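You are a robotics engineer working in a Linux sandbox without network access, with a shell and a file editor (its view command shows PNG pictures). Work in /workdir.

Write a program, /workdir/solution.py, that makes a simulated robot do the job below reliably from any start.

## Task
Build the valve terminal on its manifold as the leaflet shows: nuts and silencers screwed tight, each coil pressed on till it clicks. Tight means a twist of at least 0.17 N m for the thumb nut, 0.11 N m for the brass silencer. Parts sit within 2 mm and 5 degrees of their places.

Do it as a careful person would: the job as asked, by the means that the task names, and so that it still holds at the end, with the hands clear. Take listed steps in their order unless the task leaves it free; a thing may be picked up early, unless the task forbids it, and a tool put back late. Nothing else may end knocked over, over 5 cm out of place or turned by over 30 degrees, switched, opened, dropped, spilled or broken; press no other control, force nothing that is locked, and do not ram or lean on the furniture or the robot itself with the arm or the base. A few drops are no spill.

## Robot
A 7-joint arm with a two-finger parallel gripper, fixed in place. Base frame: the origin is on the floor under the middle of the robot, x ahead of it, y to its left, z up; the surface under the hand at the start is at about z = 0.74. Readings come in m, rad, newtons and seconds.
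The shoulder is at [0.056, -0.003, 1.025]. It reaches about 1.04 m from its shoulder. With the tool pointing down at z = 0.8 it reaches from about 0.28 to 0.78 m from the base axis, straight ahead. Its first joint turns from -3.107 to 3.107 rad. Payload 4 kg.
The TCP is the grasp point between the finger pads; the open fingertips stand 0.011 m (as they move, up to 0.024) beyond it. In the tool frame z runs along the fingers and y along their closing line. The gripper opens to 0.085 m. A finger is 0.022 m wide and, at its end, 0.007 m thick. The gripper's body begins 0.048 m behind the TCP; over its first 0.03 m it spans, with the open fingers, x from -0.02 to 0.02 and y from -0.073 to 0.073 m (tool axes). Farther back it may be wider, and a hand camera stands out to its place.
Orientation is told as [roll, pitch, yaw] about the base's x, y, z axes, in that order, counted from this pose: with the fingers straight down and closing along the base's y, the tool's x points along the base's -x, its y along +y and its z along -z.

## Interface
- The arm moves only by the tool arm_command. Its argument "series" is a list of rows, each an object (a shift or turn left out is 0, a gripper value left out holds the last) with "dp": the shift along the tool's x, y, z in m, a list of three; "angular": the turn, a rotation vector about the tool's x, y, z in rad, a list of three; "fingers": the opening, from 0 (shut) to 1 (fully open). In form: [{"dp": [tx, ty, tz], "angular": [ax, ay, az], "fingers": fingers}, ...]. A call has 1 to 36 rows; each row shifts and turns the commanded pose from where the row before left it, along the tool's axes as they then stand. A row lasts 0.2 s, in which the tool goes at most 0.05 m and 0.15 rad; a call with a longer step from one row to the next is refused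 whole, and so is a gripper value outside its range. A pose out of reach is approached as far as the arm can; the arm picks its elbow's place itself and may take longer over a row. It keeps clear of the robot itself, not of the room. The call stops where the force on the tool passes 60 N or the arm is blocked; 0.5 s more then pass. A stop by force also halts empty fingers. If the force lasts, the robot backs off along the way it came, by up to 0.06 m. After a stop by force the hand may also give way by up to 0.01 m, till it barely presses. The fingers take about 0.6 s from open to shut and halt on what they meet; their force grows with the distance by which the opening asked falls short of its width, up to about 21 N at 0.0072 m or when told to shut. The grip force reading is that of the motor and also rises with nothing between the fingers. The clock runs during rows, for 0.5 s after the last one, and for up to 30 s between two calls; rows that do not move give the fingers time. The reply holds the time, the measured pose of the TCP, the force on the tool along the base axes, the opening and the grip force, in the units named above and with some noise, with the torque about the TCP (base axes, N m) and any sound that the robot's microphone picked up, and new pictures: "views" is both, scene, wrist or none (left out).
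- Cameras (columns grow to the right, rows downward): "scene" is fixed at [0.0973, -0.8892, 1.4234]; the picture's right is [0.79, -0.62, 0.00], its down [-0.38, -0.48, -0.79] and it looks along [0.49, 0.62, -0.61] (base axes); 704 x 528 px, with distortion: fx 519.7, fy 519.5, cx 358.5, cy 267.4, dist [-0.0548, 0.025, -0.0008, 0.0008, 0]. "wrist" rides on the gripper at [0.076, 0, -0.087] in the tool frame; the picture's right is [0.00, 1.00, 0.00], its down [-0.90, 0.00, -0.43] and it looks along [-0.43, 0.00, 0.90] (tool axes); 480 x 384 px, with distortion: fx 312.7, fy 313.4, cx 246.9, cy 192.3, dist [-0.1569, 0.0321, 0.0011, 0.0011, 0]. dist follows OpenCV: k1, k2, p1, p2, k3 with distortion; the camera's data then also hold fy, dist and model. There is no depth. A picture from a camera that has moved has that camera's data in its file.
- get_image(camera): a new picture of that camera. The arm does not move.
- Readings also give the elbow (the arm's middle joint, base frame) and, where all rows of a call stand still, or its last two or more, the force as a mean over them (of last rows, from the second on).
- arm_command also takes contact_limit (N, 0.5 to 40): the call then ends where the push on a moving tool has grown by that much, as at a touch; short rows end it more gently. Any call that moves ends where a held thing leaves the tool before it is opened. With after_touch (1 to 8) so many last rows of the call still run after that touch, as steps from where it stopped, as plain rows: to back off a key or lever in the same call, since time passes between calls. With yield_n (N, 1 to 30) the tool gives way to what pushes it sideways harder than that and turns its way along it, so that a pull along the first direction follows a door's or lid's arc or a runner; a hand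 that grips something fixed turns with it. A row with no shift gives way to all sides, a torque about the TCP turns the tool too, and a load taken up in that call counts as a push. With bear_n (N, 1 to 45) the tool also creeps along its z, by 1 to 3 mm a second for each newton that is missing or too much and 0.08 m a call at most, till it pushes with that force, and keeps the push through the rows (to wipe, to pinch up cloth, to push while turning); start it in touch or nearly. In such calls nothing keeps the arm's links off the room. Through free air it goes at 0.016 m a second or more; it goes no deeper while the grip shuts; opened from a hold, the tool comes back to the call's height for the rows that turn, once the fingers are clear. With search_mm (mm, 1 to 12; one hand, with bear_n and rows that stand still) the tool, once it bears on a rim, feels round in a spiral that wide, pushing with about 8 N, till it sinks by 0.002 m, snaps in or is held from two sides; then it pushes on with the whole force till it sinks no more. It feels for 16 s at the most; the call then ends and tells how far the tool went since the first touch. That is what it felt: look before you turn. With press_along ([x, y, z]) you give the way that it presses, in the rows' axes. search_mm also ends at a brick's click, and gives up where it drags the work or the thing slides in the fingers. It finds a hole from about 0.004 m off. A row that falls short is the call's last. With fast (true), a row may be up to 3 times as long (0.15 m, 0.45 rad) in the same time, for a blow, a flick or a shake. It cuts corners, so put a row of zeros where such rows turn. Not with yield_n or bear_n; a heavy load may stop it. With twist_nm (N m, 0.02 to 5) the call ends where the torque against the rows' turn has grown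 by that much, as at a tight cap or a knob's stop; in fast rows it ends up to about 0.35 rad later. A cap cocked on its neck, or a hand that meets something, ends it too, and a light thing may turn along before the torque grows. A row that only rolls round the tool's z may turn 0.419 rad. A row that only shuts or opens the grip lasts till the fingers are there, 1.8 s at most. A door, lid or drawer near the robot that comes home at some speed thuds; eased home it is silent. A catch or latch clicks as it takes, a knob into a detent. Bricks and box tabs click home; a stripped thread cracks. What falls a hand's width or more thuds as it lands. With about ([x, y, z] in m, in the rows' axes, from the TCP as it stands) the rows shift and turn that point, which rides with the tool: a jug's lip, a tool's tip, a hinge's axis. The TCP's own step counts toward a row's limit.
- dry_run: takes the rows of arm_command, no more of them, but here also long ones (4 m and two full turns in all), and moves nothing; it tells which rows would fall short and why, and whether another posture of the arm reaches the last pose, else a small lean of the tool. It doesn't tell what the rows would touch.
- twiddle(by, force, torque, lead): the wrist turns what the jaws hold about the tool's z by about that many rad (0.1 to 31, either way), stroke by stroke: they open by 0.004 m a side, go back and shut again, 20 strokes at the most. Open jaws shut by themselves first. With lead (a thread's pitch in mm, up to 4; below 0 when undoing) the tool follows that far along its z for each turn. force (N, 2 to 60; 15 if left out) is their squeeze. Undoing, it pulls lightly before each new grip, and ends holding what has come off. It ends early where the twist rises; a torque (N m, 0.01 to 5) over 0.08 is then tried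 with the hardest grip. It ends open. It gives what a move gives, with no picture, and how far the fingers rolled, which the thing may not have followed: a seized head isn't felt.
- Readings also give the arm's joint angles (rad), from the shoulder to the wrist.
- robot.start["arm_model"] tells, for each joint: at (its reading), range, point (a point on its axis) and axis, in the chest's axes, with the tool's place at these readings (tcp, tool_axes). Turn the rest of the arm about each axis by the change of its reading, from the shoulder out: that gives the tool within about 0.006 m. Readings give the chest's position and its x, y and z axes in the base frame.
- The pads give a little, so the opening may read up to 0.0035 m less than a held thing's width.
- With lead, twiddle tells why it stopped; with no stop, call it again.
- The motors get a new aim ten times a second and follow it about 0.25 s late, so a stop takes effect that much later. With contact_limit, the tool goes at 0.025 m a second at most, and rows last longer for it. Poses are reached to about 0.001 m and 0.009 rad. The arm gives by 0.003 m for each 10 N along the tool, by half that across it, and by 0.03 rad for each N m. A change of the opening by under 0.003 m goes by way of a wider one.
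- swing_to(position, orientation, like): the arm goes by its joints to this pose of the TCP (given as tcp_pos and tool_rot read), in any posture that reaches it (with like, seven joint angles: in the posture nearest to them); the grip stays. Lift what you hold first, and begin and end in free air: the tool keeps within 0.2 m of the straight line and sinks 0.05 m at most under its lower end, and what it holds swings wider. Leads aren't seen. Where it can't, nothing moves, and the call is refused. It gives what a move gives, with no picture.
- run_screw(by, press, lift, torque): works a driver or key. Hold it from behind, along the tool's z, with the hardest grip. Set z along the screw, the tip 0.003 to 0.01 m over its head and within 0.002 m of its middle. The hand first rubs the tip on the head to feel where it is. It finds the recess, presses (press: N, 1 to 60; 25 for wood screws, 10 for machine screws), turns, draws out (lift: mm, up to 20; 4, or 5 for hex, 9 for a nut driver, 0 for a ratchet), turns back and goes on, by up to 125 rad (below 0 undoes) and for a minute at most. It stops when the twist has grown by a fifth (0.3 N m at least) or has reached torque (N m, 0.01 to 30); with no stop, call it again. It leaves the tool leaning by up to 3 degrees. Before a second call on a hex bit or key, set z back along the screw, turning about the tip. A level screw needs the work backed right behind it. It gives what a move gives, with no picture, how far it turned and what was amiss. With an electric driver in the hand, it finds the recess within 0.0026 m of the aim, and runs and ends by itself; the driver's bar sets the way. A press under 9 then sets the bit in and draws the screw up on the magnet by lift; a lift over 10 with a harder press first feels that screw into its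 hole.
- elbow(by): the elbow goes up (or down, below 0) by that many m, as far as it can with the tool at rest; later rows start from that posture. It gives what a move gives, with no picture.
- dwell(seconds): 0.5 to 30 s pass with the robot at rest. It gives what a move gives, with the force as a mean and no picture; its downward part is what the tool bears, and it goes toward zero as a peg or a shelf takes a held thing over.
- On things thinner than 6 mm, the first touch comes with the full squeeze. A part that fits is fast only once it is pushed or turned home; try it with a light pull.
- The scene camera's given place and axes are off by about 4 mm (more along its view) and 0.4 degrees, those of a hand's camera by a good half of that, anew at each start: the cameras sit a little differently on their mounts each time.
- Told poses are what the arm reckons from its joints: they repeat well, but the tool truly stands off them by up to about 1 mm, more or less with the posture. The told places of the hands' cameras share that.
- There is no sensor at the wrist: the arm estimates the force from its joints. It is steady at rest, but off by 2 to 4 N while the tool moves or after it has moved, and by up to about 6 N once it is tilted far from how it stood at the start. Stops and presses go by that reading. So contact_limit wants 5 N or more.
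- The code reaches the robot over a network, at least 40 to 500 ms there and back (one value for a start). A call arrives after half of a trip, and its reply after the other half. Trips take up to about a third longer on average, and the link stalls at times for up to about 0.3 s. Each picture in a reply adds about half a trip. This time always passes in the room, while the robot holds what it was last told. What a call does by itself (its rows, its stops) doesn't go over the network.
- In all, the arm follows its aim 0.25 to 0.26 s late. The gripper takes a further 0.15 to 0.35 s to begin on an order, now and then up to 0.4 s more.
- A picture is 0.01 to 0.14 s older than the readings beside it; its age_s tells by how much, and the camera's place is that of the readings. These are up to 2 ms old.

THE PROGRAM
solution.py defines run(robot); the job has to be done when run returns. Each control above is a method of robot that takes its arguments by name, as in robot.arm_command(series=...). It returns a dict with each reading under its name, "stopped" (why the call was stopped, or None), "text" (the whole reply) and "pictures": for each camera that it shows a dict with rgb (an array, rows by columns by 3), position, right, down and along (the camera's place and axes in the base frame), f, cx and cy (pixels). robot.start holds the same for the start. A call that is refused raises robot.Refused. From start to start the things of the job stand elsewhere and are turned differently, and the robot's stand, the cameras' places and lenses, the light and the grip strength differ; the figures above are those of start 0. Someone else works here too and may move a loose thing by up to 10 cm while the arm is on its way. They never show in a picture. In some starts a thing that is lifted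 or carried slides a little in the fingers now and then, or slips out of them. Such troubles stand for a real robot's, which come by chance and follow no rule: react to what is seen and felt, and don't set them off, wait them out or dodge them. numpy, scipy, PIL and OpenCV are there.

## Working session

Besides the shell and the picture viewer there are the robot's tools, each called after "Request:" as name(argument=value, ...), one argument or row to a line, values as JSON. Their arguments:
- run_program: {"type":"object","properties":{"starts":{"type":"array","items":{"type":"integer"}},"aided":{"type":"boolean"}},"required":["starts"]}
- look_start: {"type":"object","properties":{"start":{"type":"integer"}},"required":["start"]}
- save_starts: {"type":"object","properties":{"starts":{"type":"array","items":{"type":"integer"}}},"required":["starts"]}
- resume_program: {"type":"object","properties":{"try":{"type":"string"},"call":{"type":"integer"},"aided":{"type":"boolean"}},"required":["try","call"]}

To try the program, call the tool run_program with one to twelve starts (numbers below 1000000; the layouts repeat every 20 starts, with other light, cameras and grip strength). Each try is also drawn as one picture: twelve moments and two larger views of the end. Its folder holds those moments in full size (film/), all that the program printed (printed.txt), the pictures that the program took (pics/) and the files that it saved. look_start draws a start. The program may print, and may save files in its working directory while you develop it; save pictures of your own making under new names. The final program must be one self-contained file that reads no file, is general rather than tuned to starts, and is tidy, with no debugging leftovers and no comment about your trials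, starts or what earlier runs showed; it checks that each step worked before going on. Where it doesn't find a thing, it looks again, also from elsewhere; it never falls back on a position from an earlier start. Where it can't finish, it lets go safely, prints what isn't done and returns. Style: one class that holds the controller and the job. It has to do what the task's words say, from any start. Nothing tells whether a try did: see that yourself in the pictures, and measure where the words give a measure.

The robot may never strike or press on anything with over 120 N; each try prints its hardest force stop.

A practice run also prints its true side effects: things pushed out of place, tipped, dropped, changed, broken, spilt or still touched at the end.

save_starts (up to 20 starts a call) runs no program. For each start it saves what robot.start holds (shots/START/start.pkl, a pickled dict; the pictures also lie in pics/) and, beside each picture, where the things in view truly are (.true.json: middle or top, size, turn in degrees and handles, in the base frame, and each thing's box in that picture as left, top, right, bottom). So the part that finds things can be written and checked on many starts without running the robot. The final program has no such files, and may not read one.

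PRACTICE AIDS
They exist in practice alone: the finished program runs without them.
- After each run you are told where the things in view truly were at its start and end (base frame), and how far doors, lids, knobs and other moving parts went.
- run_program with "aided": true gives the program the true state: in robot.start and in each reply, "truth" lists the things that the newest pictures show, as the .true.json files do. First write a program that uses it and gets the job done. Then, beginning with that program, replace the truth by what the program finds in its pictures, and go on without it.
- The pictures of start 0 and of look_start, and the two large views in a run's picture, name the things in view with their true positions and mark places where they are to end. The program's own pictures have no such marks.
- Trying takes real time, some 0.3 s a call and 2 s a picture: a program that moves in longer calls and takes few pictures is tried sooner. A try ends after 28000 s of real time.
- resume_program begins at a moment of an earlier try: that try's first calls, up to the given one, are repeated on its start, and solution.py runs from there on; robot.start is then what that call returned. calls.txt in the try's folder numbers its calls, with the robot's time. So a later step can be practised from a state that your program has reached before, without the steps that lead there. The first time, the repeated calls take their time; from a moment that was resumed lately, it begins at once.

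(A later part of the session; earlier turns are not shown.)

```bash
cd /workdir; ls; wc -l src/*.py dev/*.py; cat dev/build.sh
```

```text
dev
pics
runs
shots
solution.py
src
start0
   384 src/1_head.py
   371 src/2_arm.py
   421 src/3_parts.py
   267 src/4_hand.py
   217 src/5_job.py
    52 dev/ba.py
    43 dev/base.py
    22 dev/calib.py
    32 dev/col.py
    51 dev/collect.py
    13 dev/ex1.py
    37 dev/ex2.py
    19 dev/ex3.py
    26 dev/ex4.py
    35 dev/ex5.py
    39 dev/ex6.py
    27 dev/geo.py
    20 dev/hand1.py
    14 dev/hand2.py
   130 dev/harness.py
    42 dev/load.py
    45 dev/mech.py
     8 dev/montage.py
    40 dev/per1.py
    31 dev/per2.py
    11 dev/per3.py
    39 dev/per4.py
    12 dev/per5.py
    19 dev/per6.py
    12 dev/per7.py
    19 dev/per8.py
    30 dev/plan1.py
     9 dev/tri.py
    37 dev/x1.py
    43 dev/x2.py
    53 dev/x3.py
    40 dev/x4.py
  2710 total
#!/bin/bash
# usage: build.sh [extra.py|-] [state.pkl]   -> dev solution with logging
cd /workdir
cat src/[0-9]*.py dev/harness.py > solution.py
if [ -n "$1" ] && [ "$1" != "-" ]; then cat $1 >> solution.py; fi
if [ -n "$2" ]; then python -c "
import base64,zlib,sys
print('STATE=%r'%base64.b64encode(zlib.compress(open('$2','rb').read())).decode())" >> solution.py; fi
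python -m pyflakes solution.py 2>/dev/null | head; python -c "import ast;ast.parse(open('solution.py').read())"
```

```bash
cd /workdir; cat src/1_head.py
```

```text
"""Builds the pneumatic valve terminal on its manifold, in the order of the leaflet.

The wrist camera is calibrated on the manifold's hole pattern.  Parts are found by fitting
their shapes to the pictures, gripped where a model of the hand clears everything around
them, measured again in the fingers and fed onto their seats by touch.  A part that lies,
stands on its head or is only reached with a leaning hand is first stood on a free spot.

Lengths are in millimetres and angles in radians; a pose is a 4 x 4 matrix.
"""
from functools import lru_cache
from itertools import product
from types import SimpleNamespace as Record

import cv2
import numpy as np
from numpy.linalg import inv, norm
from scipy.optimize import least_squares
from scipy.spatial.transform import Rotation

X, Y, Z = np.eye(3)
PI = np.pi


# ---------------------------------------------------------------------------- geometry

def shift(x=0.0, y=0.0, z=0.0):
    pose = np.eye(4)
    pose[:3, 3] = x, y, z
    return pose


def turn(rotation_vector):
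    pose = np.eye(4)
    pose[:3, :3] = cv2.Rodrigues(np.array(rotation_vector, float))[0]
    return pose


def rotation_of(pose):
    return Rotation.from_matrix(pose[:3, :3]).as_rotvec()


def turn_onto(a, b):
    """The shortest rotation vector that takes the unit vector a to b."""
    axis = np.cross(a, b)
    return axis / max(norm(axis), 1e-12) * np.arctan2(norm(axis), a @ b)


def moved_to(pose, position):
    pose = pose.copy()
    pose[:3, 3] = position
    return pose


def apply(pose, points):
    return np.asarray(points, float) @ pose[:3, :3].T + pose[:3, 3]


def unit(vectors):
    return vectors / np.maximum(norm(vectors, axis=-1, keepdims=True), 1e-12)


def wrap(angle):
    return (angle + PI) % (2 * PI) - PI


def ramp(value, low, high):
    return np.clip((value - low) / (high - low), 0, 1)


def box(x, y, z, colour=None, rounded=False):
    """A solid block; each extent is a (from, to) pair, or one number for both ways."""
    low, high = np.array([sorted(e) if np.ndim(e) else (-e, e) for e in (x, y, z)], float).T
    return Record(pose=shift(*(low + high) / 2), half=(high - low) / 2, colour=colour,
                  rounded=rounded)


def rod(radius, z, colour=None, x=0.0, y=0.0):
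    """A solid upright cylinder."""
    return box((x - radius, x + radius), (y - radius, y + radius), z, colour, rounded=True)


def spot(radius, z, colour=None, x=0.0):
    """A hole's mouth or a round mark on a level face."""
    return rod(radius, (z - 0.02, z + 0.02), colour, x)


def placed(pose, solids):
    return [Record(**{**vars(s), "pose": pose @ s.pose}) for s in solids]


def distance(solids, points, far=60.0):
    """Signed distance from each point to the nearest solid, at most `far`."""
    flat = points.reshape(-1, 3)
    nearest = np.full(len(flat), far)
    low, high = flat.min(0) - far, flat.max(0) + far
    for s in solids:
        centre, axes = s.pose[:3, 3], s.pose[:3, :3]
        extent = np.abs(axes) @ s.half
        if (centre + extent < low).any() or (centre - extent > high).any():
            continue
        x, y, z = np.abs(axes.T @ (flat - centre).T)
        if s.rounded:
            side = np.hypot(x, y) - s.half[0]
        else:
            side = _outside(x - s.half[0], y - s.half[1])
        nearest = np.minimum(nearest, _outside(side, z - s.half[2]))
    return nearest.reshape(points.shape[:-1])


def _outside(a, b):
    return np.where((a > 0) & (b > 0), np.sqrt(a * a + b * b), np.maximum(a, b))


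def trace(solids, eye, points):
    """At what share of the way to each point the ray from the eye meets a solid, and which."""
    shares, indices = np.full(len(points), np.inf), np.full(len(points), -1)
    rays = points - eye
    for index, s in enumerate(solids):
        origin = (eye - s.pose[:3, 3]) @ s.pose[:3, :3]
        ray = s.pose[:3, :3].T @ rays.T + 1e-9
        middle, spread = -origin[:, None] / ray, s.half[:, None] / np.abs(ray)
        if s.rounded:
            square = ray[0] ** 2 + ray[1] ** 2
            middle[:2] = -(origin[:2] @ ray[:2]) / square
            inside = middle[0] ** 2 - (origin[:2] @ origin[:2] - s.half[0] ** 2) / square
            spread[:2] = np.sqrt(np.maximum(inside, 0))
        enters, leaves = (middle - spread).max(0), (middle + spread).min(0)
        hit = (enters < leaves) & (enters > 0) & (enters < shares)
        shares[hit], indices[hit] = enters[hit], index
    return shares, indices


def edges(solids, eye, spacing):
    """Points along the solids' edges and outlines as seen from the eye, with the edges' ways."""
    points, ways = [], []
    for s in solids:
        half, lines = s.half + 0.01, []
        if s.rounded:
            angles = np.linspace(0, 2 * PI, max(14, int(6 * half[0] / spacing)), endpoint=False)
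            ring = np.c_[np.cos(angles), np.sin(angles), 0 * angles]
            for z in (-half[2], half[2]) if half[2] > 0.5 else (half[2] * np.sign(
                    (eye - s.pose[:3, 3]) @ s.pose[:3, 2]),):
                points.append(apply(s.pose, ring * half + z * Z))
                ways.append(ring[:, [1, 0, 2]] * (-1, 1, 1) @ s.pose[:3, :3].T)
            x, y, _ = (eye - s.pose[:3, 3]) @ s.pose[:3, :3]
            spread = np.arccos(min(half[0] / max(np.hypot(x, y), 1e-6), 1))
            lines = [(np.array([np.cos(a), np.sin(a), 0]), 2)
                     for a in np.arctan2(y, x) + np.array([spread, -spread])]
        else:
            lines = [(np.roll((0, a, b), k), k) for k in range(3) for a in (-1, 1) for b in (-1, 1)]
        for middle, k in lines:
            count = min(int(2 * half[k] / spacing), 24)
            ticks = (2 * np.arange(count) + 1 - count) / max(count, 1)
            points.append(apply(s.pose, (middle + np.outer(ticks, np.eye(3)[k])) * half))
            ways.append(np.broadcast_to(s.pose[:3, k], (count, 3)))
    return np.concatenate(points), np.concatenate(ways)


def skin(solids, spacing):
    """Points spread over the surfaces of the solids."""
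    points = []
    for s in solids:
        ticks = [np.linspace(-1, 1, int(2 * h / spacing) + 2) for h in s.half]
        grid = np.stack(np.meshgrid(*ticks), -1).reshape(-1, 3)
        grid = grid[np.abs(grid).max(1) == 1]
        if s.rounded:
            grid[:, :2] = unit(grid[:, :2]) * np.abs(grid[:, :2]).max(1, keepdims=True)
        points.append(apply(s.pose, grid * s.half))
    return np.concatenate(points)


# ---------------------------------------------------------------------------- the robot

DOWN = turn(PI * Y)
SHOULDER = np.array([60.0, 0.0, 1025.0])
UPPER_ARM, FOREARM, HAND_LENGTH = 420.8, 314.3, 309.5
REACH = 724.0
FULLY_OPEN = 85.0
CAMERA_AT = np.array([76.0, 0.0, -87.0])
CAMERA_SIGHT = unit(np.array([-0.31, 0.0, 0.95]))
HOVER, RELEASE = 45.0, 8
ROW_SHIFT, ROW_TURN, ROW_ROLL, ROWS_PER_CALL = 46.0, 0.145, 0.41, 36


def fingertip(opening):
    """How far the fingertips stand beyond the TCP."""
    return np.sqrt(57.15 ** 2 - (opening / 2 - 5.5) ** 2) - 32.4


def finger_solids(opening):
    pad, tip = opening / 2, fingertip(opening)
    solids = []
    for side in (-1, 1):
        solids += [box(11, (side * pad, side * (pad + 7)), (tip - 38, tip)),
                   box(8, (side * (pad + 7), side * (pad + 13.5)), (tip - 38, tip - 6.5)),
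                   box(14, (side * pad, side * (pad + 20)), (tip - 45, tip - 38)),
                   box(18, (side * pad, side * (pad + 33)), (tip - 56, tip - 45)),
                   box(20, (0, side * min(pad + 43, 74)), (-50, tip - 56))]
    return solids


HAND_BODY = [box(20, 74, (-100, -50)), rod(40, (-200, -100)), rod(48, (-350, -200)),
             box((-57, -30), 22, (-121, -83)), box((37, 100), 16, (-125, -82)),
             box((37, 81), 50, (-168, -136))]
BODY_POINTS = skin(HAND_BODY, 14)


@lru_cache(maxsize=None)
def finger_points(opening, spacing):
    return skin(finger_solids(min(opening, FULLY_OPEN)), spacing)


# ---------------------------------------------------------------------------- the parts
# A part's frame lies in the middle of its foot, with z up and x along its length.

def valve_shape(colour):
    return [box(31.8, 10.8, (0, 26), colour), rod(3.6, (26, 46), x=19), spot(3, 26, "yellow", -26)]


SHAPES = {
    "seal plate": [box(31.9, 10.9, (0, 4), "green")]
    + [spot(2.8, z, x=x) for x in (-23, -11, 0, 11, 23) for z in (0, 4)],
    "blue valve": valve_shape("blue"),
    "red valve": valve_shape("red"),
    "blanking block": [box(31.85, 10.9, (0, 26), "dark")],
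    "clamp bar": [box(120.8, 8.85, (0, 8), "yellow")]
    + [spot(3.5, z, x=x) for x in (-110, 110) for z in (0, 8)],
    "thumb nut": [rod(11.8, (6, 18), "knurl"), rod(6.8, (0, 6)),
                  spot(3.1, 18, "hole"), spot(3.3, 0, "hole")],
    "solenoid coil": [rod(10.7, (0, 14.5), "dark"), rod(10.8, (14.5, 20), "yellow"),
                      rod(10.65, (20, 27), "dark"), rod(4.1, (27, 31))],
    "brass silencer": [rod(9.85, (17, 39.5), "brown"), rod(10.3, (7.5, 17)), rod(5, (0, 7.5)),
                       rod(8, (30, 42), "brown")],
}
NEEDED = {"seal plate": 5, "clamp bar": 1, "blue valve": 2, "red valve": 2, "brass silencer": 2,
          "solenoid coil": 4, "blanking block": 1, "thumb nut": 2}
FLAT_PARTS = ("seal plate", "clamp bar")
GOOD_MATCH = 0.68
FAIR_MATCH = {kind: 0.6 if kind == "thumb nut" else 0.5 for kind in NEEDED}
SKINS = {kind: skin(shape, 4.0) for kind, shape in SHAPES.items()}
MIDDLES = {kind: (points.min(0) + points.max(0)) / 2 for kind, points in SKINS.items()}

# Each colour as log(red / green) + j log(blue / green) against the bench, with its spread of hue.
HUES = {"green": (-0.73 - 0.5j, 0.3), "blue": (-0.42 + 0.53j, 0.35), "red": (0.95 - 0.1j, 0.3),
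        "yellow": (0.15 - 0.85j, 0.16), "brown": (0.32 - 0.48j, 0.13)}

# Patches on and around a nut's side: weight, radius, and offsets across and along from its head.
KNURL_PATCHES = ((0.75, 12, np.linspace(-11, 11, 12), (-4, -2, 0, 2, 4)),
                 (0.35, 6.8, (-4, -2, 0, 2, 4), (-8.5, -9.5, -10.5)),
                 (-0.35, 6.8, (-4, -2, 0, 2, 4), (8.5, 9.5, 10.5)),
                 (-0.3, 0, (-10.5, 10.5), (-11, -9.5, 9.5, 11)),
                 (-0.45, 0, (-16.5, -15, 15, 16.5), (-4, 0, 4)))


def is_round(kind):
    return SHAPES[kind][0].rounded


def middle_of(part):
    return apply(part.pose, MIDDLES[part.kind])


def rest_attitudes(kind):
    """The ways a part may rest."""
    def spun(tilt, count, span=2 * PI):
        return [turn(k * span / count * Z) @ turn(tilt) for k in range(count)]

    if is_round(kind):
        return [np.eye(4), turn(PI * Y)] + spun(PI / 2 * Y, 16) + spun(PI / 4 * Y, 10)
    if "valve" in kind:
        return spun(0 * X, 24)
    return spun(0 * X, 48 if kind == "clamp bar" else 12, PI)


def look_alikes(part):
    """Other poses in which the part's main body would take about the same room."""
    if part.kind in FLAT_PARTS:
        turns = []
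    elif is_round(part.kind):
        turns = [turn(PI * Y)]
    elif part.kind == "blanking block":
        turns = [turn(PI / 2 * X)]
    else:
        turns = [turn(a * PI * Z) @ turn(b * PI / 2 * X) for a in (0, 1) for b in range(4)][1:]
    heights = {"thumb nut": (9, 12), "solenoid coil": (13.5,), "brass silencer": (25,)}
    poses = [part.pose @ shift(z=z) @ t @ shift(z=-z)
             for t in turns for z in heights.get(part.kind, (13,))]
    return [pose for pose in poses if pose[2, 2] > -0.7 or is_round(part.kind)]


def twins(kind, pose):
    """The poses that can't be told from this one."""
    if "valve" in kind:
        return [pose]
    if not is_round(kind):
        return [pose, pose @ turn(PI * Z)]
    first = np.arctan2(pose[2, 1], pose[2, 0])
    return [pose @ turn((first + k * PI / 12) * Z) for k in range(24)]


def list_grips(width, spins, centre, asides, depths, steepest, cost=0.0, flat=False, waist=None):
    """Tool poses in a part's frame, the fingertips aside of and past a centre (x, z).

    `asides` and `depths` stand in the order of preference, and `steepest` counts steps of
    15 degrees.  A round part must have enough of its `waist` (from, to) between the pads.
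    """
    grips = []
    for spin, (i, aside), (k, depth), pitch in product(
            spins, enumerate(asides), enumerate(depths), np.arange(-steepest, steepest + 1) * PI / 12):
        slant = turn(pitch * Y) @ shift(aside) if waist else shift(aside) @ turn(pitch * Y)
        tips = (shift(centre[0], 0, centre[1]) @ turn(spin * PI * Z) @ DOWN @ slant
                @ shift(z=depth - flat * 11 * abs(np.tan(pitch))))
        price = cost + (0.4 + 0.5 * flat) * ((i + 1) // 2) + 0.3 * k + (2 + 4 * flat) * abs(pitch)
        if waist:
            x, _, z = apply(inv(tips), np.arange(waist[0] + 0.5, waist[1])[:, None] * Z).T
            contact = np.sum((np.abs(x) < 10.5) & (z < -0.5))
            price += 3 * ramp(contact, 11, 5) if contact >= 5 else np.inf
        final = pitch == aside == 0 if waist else abs(pitch) < 0.55 and centre[0] == 0
        if price < np.inf:
            grips.append(Record(pose=tips @ shift(z=-fingertip(width)), width=width, cost=price,
                                anchor=apply(tips, (0, 0, -3)), final=final))
    return grips


def block_grips(ways_round):
    return (list_grips(64, (0.5, -0.5)[:ways_round], (0, 13), [0], (2, -2, -6), 9)
            + list_grips(22, (0, 1)[:ways_round], (0, 13), (0, -15, 15), (2, -3, -6), 4, 0.6))


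VALVE_GRIPS = block_grips(2) + list_grips(8, np.arange(16) / 8, (19, 36), [0], [0], 4, 3.0)
GRIPS = {
    "seal plate": list_grips(22, [0], (0, 4), (0, -14, 14), [3.6], 3, flat=True)
    + list_grips(64, [0.5], (0, 4), [0], [3.6], 3, 3.0, flat=True),
    "clamp bar": list_grips(18, [0], (0, 8), (22, 0, 42, -22, -42), [7.5], 2, flat=True),
    "blue valve": VALVE_GRIPS, "red valve": VALVE_GRIPS, "blanking block": block_grips(1),
    "thumb nut": list_grips(24, [0], (0, 12), (0, -6, 6), (5, 2.5, 0, -2.5), 9, waist=(6, 18)),
    "solenoid coil": list_grips(22, [0], (0, 14), (0, -6, 6), (1, 4, -3), 9, waist=(0, 27)),
    "brass silencer": list_grips(20, [0], (0, 27), (0, -6, 6), (2, -1, -4), 9, waist=(17, 42)),
}


# ---------------------------------------------------------------------------- the station
# The station's frame lies in the middle of the manifold's top face, with x towards the
# fittings at its back and y towards valve place 1.

TABLE_HEIGHT = 740.0
TABLE, BOARD = -34.0, -26.0
RESTS = {"seal plate": -18.0, "clamp bar": -16.0}
PLACES = (76, 38, 0, -38, -76)
VALVE_ORDER = ("blue valve", "red valve", "blanking block", "blue valve", "red valve")
AIR_HOLES = np.array([(x, y, 0.0) for y in PLACES for x in (-11, 0, 11)])
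STUDS = ((-10, -110), (-10, 110))
PORTS = ((18, 148), (18, -148))
MANIFOLD = ([box(57, 178, (TABLE, BOARD), "ground"), box(38, 130, (BOARD, 0)),
             box(38, (130, 166), (BOARD, 0), "dark"), box(38, (-166, -130), (BOARD, 0), "dark"),
             box((38, 56), 90, (-21, -9), "blue")]
            + [box((x - 2.5, x + 2.5), (y - 2.5, y + 2.5), (0, 12))
               for y in PLACES for x in (-23, 23)]
            + [rod(4, (BOARD, BOARD + 1), x=x, y=y) for x in (-48, 48) for y in (-170, 170)]
            + [rod(3.5, (0, 48), x=x, y=y) for x, y in STUDS])
SURVEY = ((-170, 0), (-170, 190), (-170, 380), (20, 400), (200, 350), (60, 210), (60, -200),
          (210, -330), (20, -380), (-170, -380), (-170, -190))

# How high over its seat a part meets what guides it, and how high it rests once it is guided.
LEAD_IN = {"seal plate": (12, 0.8), "blue valve": (8, 0), "red valve": (8, 0),
           "blanking block": (8, 0), "clamp bar": (18, 0), "thumb nut": (9.5, 5.6),
           "solenoid coil": (20, 1.5), "brass silencer": (7, 3.3)}

# For each threaded part: its width, how high over its foot the fingertips turn it, and the
# twist (N m) that it has to bear.
THREADS = {"thumb nut": Record(width=24, tips=5, twist=0.17),
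           "brass silencer": Record(width=20, tips=29, twist=0.11)}
PITCH, STROKE = 1.0, 5.6
NEIGHBOURS = [box((-110, 170), (-900, -470), (TABLE, 0), "mixed"),
              box((70, 170), (-900, -480), (TABLE, 90), "mixed")]

# The leaflet in its own frame, the rack in that of its seal plates and the board in the bar's.
LEAFLET_POSE = shift(205, 0, TABLE) @ turn(0.524 * Y)
LEAFLET = ([box((-5, 10), 214, (0, 305), "mixed")]
           + placed(turn(-0.524 * Y), [box((0, 160), 214, (0, 3), "mixed")]))
RACK = [box(40, 106, (-16, -8), "dark"), box(17, 104, (-8, -0.5))]
FITTINGS_BOARD = ([box(125, (-158, 22), (-18, -10), "ground")]
                  + [box((x - 4, x + 4), 17, (-10, -0.5)) for x in (-70, 70)]
                  + [rod(10, (-10, -2), x=x, y=-77) for x in (-80, -35)])
```

```bash
cd /workdir; cat src/2_arm.py
```

```text
class Unfinished(Exception):
    """The job can't go on."""


class ValveTerminalJob:
    """The arm's controller, its eyes and the assembly job."""

    def __init__(self, robot):
        self.robot = robot
        self.clicked = False
        self._note(robot.start)
        self.aim = self.tool.copy()
        self.mount = np.eye(4)
        self.white = None
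        self.station = None
        self.fixtures = {}
        self.parts = []
        self.held = None
        self.doubts = []

    # ------------------------------------------------------------------------ moving

    def _note(self, reply):
        self.reply = reply
        attitude = turn(Rotation.from_euler("xyz", reply["tool_rot"]).as_rotvec()) @ DOWN
        self.tool = moved_to(attitude, 1000 * np.array(reply["tcp_pos"]))
        self.opening = float(np.clip(1000 * reply["width"], 0, FULLY_OPEN))
        self.clicked |= any(line.startswith("heard") and ("snap" in line or "click" in line)
                            for line in reply["text"].splitlines())
        return reply

    def _follow(self, poses, opening=None, **options):
        """Sends one row for each pose; False if the arm was stopped on the way."""
        for first in range(0, len(poses), ROWS_PER_CALL):
            rows = []
            for pose in poses[first:first + ROWS_PER_CALL]:
                step = inv(self.aim) @ pose
                rows.append({"dp": (step[:3, 3] / 1000).tolist(),
                             "angular": rotation_of(step).tolist()})
                self.aim = pose
            if opening is not None:
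                rows[0]["fingers"] = opening / FULLY_OPEN
            if self._note(self.robot.arm_command(series=rows, **options))["stopped"]:
                self.aim = self.tool.copy()
                return False
        lag = inv(self.aim) @ self.tool
        if norm(self.reply["contact_force"]) < 4:
            gain = 1.0 if norm(lag[:3, 3]) > 3 or norm(rotation_of(lag)) > 0.02 else 0.4
            self.aim = self.aim @ shift(*gain * lag[:3, 3]) @ turn(gain * rotation_of(lag))
        return True

    @staticmethod
    def _wrist(tool):
        """The wrist's distance from the shoulder, its bend and its roll, with the elbow up."""
        wrist = apply(tool, -HAND_LENGTH * Z) - SHOULDER
        span = norm(wrist)
        along = wrist / span
        above = unit(Z - along * along[2])
        forward = min((span ** 2 + UPPER_ARM ** 2 - FOREARM ** 2) / (2 * span), UPPER_ARM)
        elbow = forward * along + np.sqrt(UPPER_ARM ** 2 - forward ** 2) * above
        forearm = unit(wrist - elbow)
        hinge = unit(np.cross(forearm, tool[:3, 2]))
        return (span, np.arccos(forearm @ tool[:3, 2]),
                np.arctan2(hinge @ tool[:3, 0], -hinge @ tool[:3, 1]))

    def _reaches(self, tool):
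        span, bend, roll = self._wrist(tool)
        return 250 < span <= REACH and 0.2 < bend < 1.98 and abs(roll) < 2.85

    @staticmethod
    def _within_reach(tool):
        """The pose, drawn in level towards the robot as far as the arm's length asks."""
        wrist = apply(tool, -HAND_LENGTH * Z) - SHOULDER
        excess = norm(wrist[:2]) - np.sqrt(max(REACH ** 2 - wrist[2] ** 2, 0))
        return shift(*-max(excess, 0) * unit(wrist[:2])) @ tool

    @staticmethod
    def _lean_and_yaw(tool):
        lean = turn_onto(-Z, tool[:3, 2])
        level = turn(-lean) @ tool
        return lean, np.arctan2(-level[0, 1], level[1, 1])

    def _line(self, start, goal, stride=ROW_SHIFT):
        """Poses along a straight line, turning the way round that the wrist's roll allows."""
        (lean0, yaw0), (lean1, yaw1) = self._lean_and_yaw(start), self._lean_and_yaw(goal)
        travel = goal[:3, 3] - start[:3, 3]

        def between(share, spin):
            attitude = turn(lean0 + share * (lean1 - lean0)) @ turn((yaw0 + share * spin) * Z)
            return moved_to(attitude @ DOWN, start[:3, 3] + share * travel)

        spin = wrap(yaw1 - yaw0)
        if abs(spin) > 0.05 or norm(travel[:2]) > 20:
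            rolls = [self._wrist(between(s, spin))[2] for s in np.linspace(0, 1, 9)]
            roll = np.unwrap([self.reply["joint angles"][6]] + rolls)[-1]
            spin -= roll - wrap(roll)
        count = int(max(norm(travel) / stride, (abs(spin) + norm(lean1 - lean0)) / ROW_TURN)) + 1
        return [between(k / count, spin) for k in range(1, count + 1)]

    def _slide(self, goal, stride=ROW_SHIFT, **options):
        return self._follow(self._line(self.aim, goal, stride), **options)

    def _settle(self, goal):
        """Goes slowly to a pose nearby, and corrects what the arm falls short by."""
        self._slide(goal, 5.0)
        for _ in range(2):
            if norm(self.tool[:2, 3] - goal[:2, 3]) > 0.35:
                self._slide(goal)

    def _roll(self, angle, pitch=0.0, stride=ROW_ROLL, **options):
        """Turns the tool about its z, and follows a thread of this pitch."""
        count = int(abs(angle) / stride) + 1
        return self._follow([self.aim @ turn(a * Z) @ shift(z=pitch * a / (2 * PI))
                             for a in np.linspace(0, angle, count + 1)[1:]], **options)

    def _grip(self, opening):
        self._note(self.robot.arm_command(series=[{"fingers": min(opening / FULLY_OPEN, 1.0)}]))

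    def _obstacles(self, without=None):
        solids = [s for group in self.fixtures.values() for s in group]
        for part in self.parts:
            if part is not without and part is not self.held:
                solids += placed(part.pose, SHAPES[part.kind])
        return solids

    def _travel(self, goal, opening=None, **options):
        """Goes to a pose: straight if that is free, else over the top, else round the front."""
        points = np.vstack([finger_points(round(max(self.opening, opening or 0)), 11), BODY_POINTS])
        if self.held:
            points = np.vstack([points, skin(placed(self.held.grip, SHAPES[self.held.kind]), 11)])
        solids = self._obstacles()

        def room(pose):
            return distance(solids, apply(pose, points), 15.0).min()

        def raised(pose, height, back=0.0):
            inwards = -back * unit(pose[:2, 3])
            return self._within_reach(shift(*inwards, max(height - pose[2, 3], 0)) @ pose)

        def rows(corners):
            poses = [self.aim]
            for corner in corners:
                if norm(corner - poses[-1]) > 1e-6 or corner is goal:
                    poses += [self._within_reach(p) for p in self._line(poses[-1], corner, 42)]
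            return poses

        needed = min(14.0, room(self.aim) - 0.5, room(goal) - 0.5)
        routes = [[goal]]
        for height, back in ((90, 0), (165, 0), (165, 100), (220, 200)):
            height += TABLE_HEIGHT
            routes.append([raised(self.aim, height), raised(self.aim, height, back),
                           raised(goal, height, back), raised(goal, height), goal])
        for corners in routes:
            poses = rows(corners)
            halfway = [(a + b) / 2 for a, b in zip(poses, poses[1:])]
            if all(room(p) >= needed for p in poses[1:-1] + halfway):
                break
        path = [poses[0]]
        for pose in poses[1:]:
            far = norm(pose[:3, 3] - path[-1][:3, 3]) > ROW_SHIFT
            path += self._line(path[-1], pose) if far else [pose]
        return self._follow(path[1:], opening, **options)

    def _raise_elbow(self):
        if abs(self.reply["joint angles"][2]) > 0.6 and abs(self._wrist(self.tool)[2]) < 2.6:
            self._note(self.robot.elbow(by=0.3))

    # ------------------------------------------------------------------------ seeing

    def _view(self, picture, on_wrist=True):
        told = np.eye(4)
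        u, _, v = np.linalg.svd(np.array([picture[k] for k in ("right", "down", "along")]).T)
        told[:3, :3], told[:3, 3] = u @ v, 1000 * np.array(picture["position"])
        lens = np.array([[picture["f"], 0, picture["cx"]],
                         [0, picture.get("fy", picture["f"]), picture["cy"]], [0, 0, 1]])
        return Record(rgb=np.asarray(picture["rgb"]), told=told, lens=lens, tool=self.tool,
                      pose=told @ self.mount if on_wrist else told, opening=self.opening,
                      dist=np.array(picture.get("dist", np.zeros(5)), float), on_wrist=on_wrist)

    def _snap(self):
        """A wrist picture with the arm at rest."""
        self._note(self.robot.dwell(seconds=0.5))
        view = self._view(self.robot.get_image(camera="wrist")["pictures"]["wrist"])
        if self.white is not None:
            self._prepare(view)
        return view

    @staticmethod
    def _project(view, points, pose=None):
        pose = view.pose if pose is None else pose
        local = (points - pose[:3, 3]) @ pose[:3, :3]
        x, y = np.moveaxis(local[..., :2] / np.maximum(local[..., 2:], 1.0), -1, 0)
        r2 = np.minimum(x * x + y * y, 2.0)
        k1, k2, p1, p2, k3 = view.dist
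        radial = 1 + r2 * (k1 + r2 * (k2 + r2 * k3))
        bent = np.stack([x * (radial + 2 * p1 * y + 2 * p2 * x) + p2 * r2,
                         y * (radial + 2 * p2 * x + 2 * p1 * y) + p1 * r2], -1)
        return np.clip(bent * np.diag(view.lens)[:2] + view.lens[:2, 2], -3000, 3000)

    @staticmethod
    def _at_height(view, pixels, height):
        """Where the rays through the pixels meet a level plane."""
        flat = cv2.undistortPoints(np.array(pixels, float).reshape(-1, 1, 2), view.lens, view.dist)
        rays = np.c_[flat[:, 0], np.ones(len(flat))] @ view.pose[:3, :3].T
        return view.pose[:3, 3] + rays * (height - view.pose[2, 3]) / np.minimum(rays[:, 2:], -0.05)

    def _look(self, target, span, unlike=(), yaws=None, leans=(0.0, 0.3, 0.55, 0.8)):
        """Looks at a point from about `span` away, from another side than the views `unlike`."""
        outwards = unit(np.r_[target[:2] - SHOULDER[:2], 0])
        roll_now = self.reply["joint angles"][6]
        solids, points = self._obstacles(), np.vstack([finger_points(FULLY_OPEN, 11), BODY_POINTS])
        if yaws is None:
            yaws = self._lean_and_yaw(self.aim)[1] + np.arange(16) * PI / 8
        options = []
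        for yaw in yaws:
            for lean in leans:
                attitude = turn(lean * np.cross(outwards, Z)) @ turn(yaw * Z) @ DOWN
                sight = apply(attitude, CAMERA_SIGHT)
                alike = max([sight @ unit(target - v.pose[:3, 3]) for v in unlike], default=0)
                for extra in (0, 30, 70):
                    eye = target - (span + extra) * sight
                    tool = moved_to(attitude, eye - apply(attitude, CAMERA_AT))
                    if self._reaches(tool):
                        cost = (0.4 * abs(self._wrist(tool)[2] - roll_now) + lean + extra / 50
                                + 4 * (1 + sight[2]) + 3 * ramp(alike, 0.87, 1.0))
                        options.append((cost, tool, eye))
        options.sort(key=lambda option: option[0])
        around = target + 13 * np.array([X, -X, Y, -Y])
        exposed = around[distance(solids, around) > 0]
        best = None
        for cost, tool, eye in options:
            if best and cost > best[0]:
                break
            if distance(solids, apply(tool, points), 15.0).min() < 15:
                continue
            if len(exposed):
                rays = exposed[:, None] + np.linspace(0.08, 0.9, 40)[:, None] * (eye - exposed)[:, None]
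                cost += 3 * np.mean(distance(solids, rays, 1.0).min(1) < 0)
            if not best or cost < best[0]:
                best = cost, tool
        if not best:
            return None
        self._travel(best[1], None if self.held else FULLY_OPEN)
        self._raise_elbow()
        return self._snap()

    # ------------------------------------------------------------------------ the manifold

    @staticmethod
    def _dark_dots(view):
        """Centres of small round dark spots on a bright ground."""
        grey = cv2.cvtColor(view.rgb, cv2.COLOR_RGB2GRAY).astype(np.float32)
        disc = cv2.getStructuringElement(cv2.MORPH_ELLIPSE, (19, 19))
        ground = cv2.morphologyEx(grey, cv2.MORPH_CLOSE, disc)
        depth = 1 - grey / np.maximum(ground, 1)
        mask = (depth > 0.5) & (ground > 0.45 * np.median(grey))
        _, labels, stats, _ = cv2.connectedComponentsWithStats(mask.astype(np.uint8))
        dots = []
        for label, (_, _, w, h, area) in enumerate(stats):
            if 5 <= area <= 200 and area > 0.55 * w * h and max(w, h) <= 2 * min(w, h):
                rows, cols = np.nonzero(cv2.dilate((labels == label).astype(np.uint8), None))
                weights = ramp(depth[rows, cols], 0.15, 0.7)
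                dots.append(np.average(np.c_[cols, rows], axis=0, weights=weights))
        return np.array(dots).reshape(-1, 2)

    def _match_manifold(self, view):
        """The station's pose from the pattern of air holes and the two ports, or None."""
        dots = self._dark_dots(view)
        if len(dots) < 10:
            return None
        dots = self._at_height(view, dots, TABLE_HEIGHT - TABLE)
        grey = cv2.GaussianBlur(view.rgb.mean(2).astype(np.float32), (0, 0), 1.5)
        ports = np.array([(side * x, y, 0) for side in (1, -1) for x, y in PORTS])
        best = 9.0, None
        for a, b in np.argwhere(np.abs(norm(dots[:, None] - dots, axis=2) - 152) < 5):
            across = dots[a] - dots[b]
            pose = shift(*(dots[a] + dots[b]) / 2) @ turn(np.arctan2(-across[0], across[1]) * Z)
            misses = norm(apply(pose, AIR_HOLES)[:, None] - dots, axis=2).min(1)
            shade = self._sample(grey, self._project(view, apply(pose, ports))) + 1
            score = np.exp(-(misses / 2.5) ** 2).sum() + 2 * np.clip(
                np.log(shade[2:] / shade[:2]), -0.7, 0.7).sum()
            if score > best[0]:
                best = score, pose
        return best[1]

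    @staticmethod
    def _sample(image, pixels):
        grid = pixels.reshape(len(pixels), -1, 2).astype(np.float32)
        values = cv2.remap(image, grid, None, cv2.INTER_LINEAR, borderMode=cv2.BORDER_REPLICATE)
        return values.reshape(pixels.shape[:-1] + image.shape[2:])

    def _calibrate(self, views):
        """Fits the station's pose and the camera's true mount; tells the holes' mean miss."""
        dots = [self._dark_dots(view) for view in views]

        def poses(p):
            return shift(*p[:3]) @ turn(p[3] * Z), shift(*p[4:7]) @ turn(p[7:])

        def predicted(p):
            station, mount = poses(p)
            return [self._project(v, apply(station, AIR_HOLES), v.told @ mount) for v in views]

        p = np.r_[self.station[:3, 3], rotation_of(self.station)[2],
                  self.mount[:3, 3], rotation_of(self.mount)]
        for gate in (12.0, 5.0, 2.5):
            matches = []
            for holes, found in zip(predicted(p), dots):
                offsets = np.r_[found, [(-99, -99)]][None] - holes[:, None]
                trials = offsets.reshape(-1, 2)
                trials = np.r_[[(0, 0)], trials[norm(trials, axis=1) < gate]]
                misses = norm(offsets[None] - trials[:, None, None], axis=3)
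                misses = misses[np.minimum(misses.min(2), 3).sum(1).argmin()]
                seen = misses.min(1) < 2.5
                matches.append((seen, found[misses.argmin(1)[seen]]))

            def residuals(p):
                errors = [(holes[seen] - found).ravel()
                          for holes, (seen, found) in zip(predicted(p), matches)]
                priors = np.r_[(p[2] - TABLE_HEIGHT + TABLE) / 1.0, p[4:7] / 3, p[7:] / 0.004]
                return np.concatenate(errors + [priors])

            fit = least_squares(residuals, p, loss="soft_l1", x_scale="jac")
            p = fit.x
        self.station, self.mount = poses(p)
        for view in views:
            view.pose = view.told @ self.mount
        return np.sqrt(np.mean(fit.fun[:-7] ** 2)) if len(fit.fun) > 7 + 16 * len(views) else np.inf

    def _station_hints(self):
        """Where to look for the manifold: by the green seal plates, then all along the bench."""
        view = self._view(self.robot.start["pictures"]["scene"], on_wrist=False)
        rgb = view.rgb / np.median(view.rgb, axis=(0, 1))
        rows, cols = np.nonzero(rgb[..., 1] > 1.4 * rgb[..., [0, 2]].max(2) + 0.05)
        hints = []
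        if len(rows):
            green = self._at_height(view, np.c_[cols, rows][::len(rows) // 600 + 1], TABLE_HEIGHT + 20)
            close = norm(green[:, None] - green, axis=2) < 110
            rack = green[close[close.sum(1).argmax()]].mean(0)
            hints.append(rack - 120 * unit(np.r_[rack[:2], 0]))
        return hints + [np.array([560 * np.cos(a), 560 * np.sin(a), TABLE_HEIGHT])
                        for a in (0, 0.4, -0.4, 0.8, -0.8, 1.2, -1.2)]

    def _find_station(self):
        """Finds the manifold and calibrates the camera on it; gives the views that this took."""
        for hint in self._station_hints():
            yaw = np.arctan2(hint[1], hint[0]) + PI
            first = self._look(hint, 350, yaws=yaw + np.array([PI / 2, -PI / 2]))
            self.station = first and self._match_manifold(first)
            if self.station is None:
                continue
            self.fixtures = {"table": [box(2000, 2000, (0, TABLE_HEIGHT), "ground")],
                             "manifold": placed(self.station, MANIFOLD),
                             "neighbours": placed(self.station, NEIGHBOURS),
                             "leaflet": placed(self.station @ shift(-15) @ LEAFLET_POSE,
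                                               [box((0, 90), 310, (0, 310))])}
            side = np.sign(self.reply["joint angles"][6])
            views = [first] + [self._look(self.station[:3, 3], 200, leans=(0.0, 0.2),
                                          yaws=yaw + side * spin * PI * np.array([1, 0.8]))
                               for spin in (0.5, 0.0, -0.5)]
            views = [view for view in views if view]
            if len(views) > 2 and self._calibrate(views) < 0.8:
                self.fixtures["manifold"] = placed(self.station, MANIFOLD)
                self.fixtures["table"] = [box(2000, 2000, (0, self.station[2, 3] + TABLE), "ground")]
                self.white = np.median([view.rgb[::8, ::8] for view in views], axis=(0, 1, 2))
                for view in views:
                    self._prepare(view)
                return views
            self.mount = np.eye(4)
        raise Unfinished("the manifold wasn't found")
```

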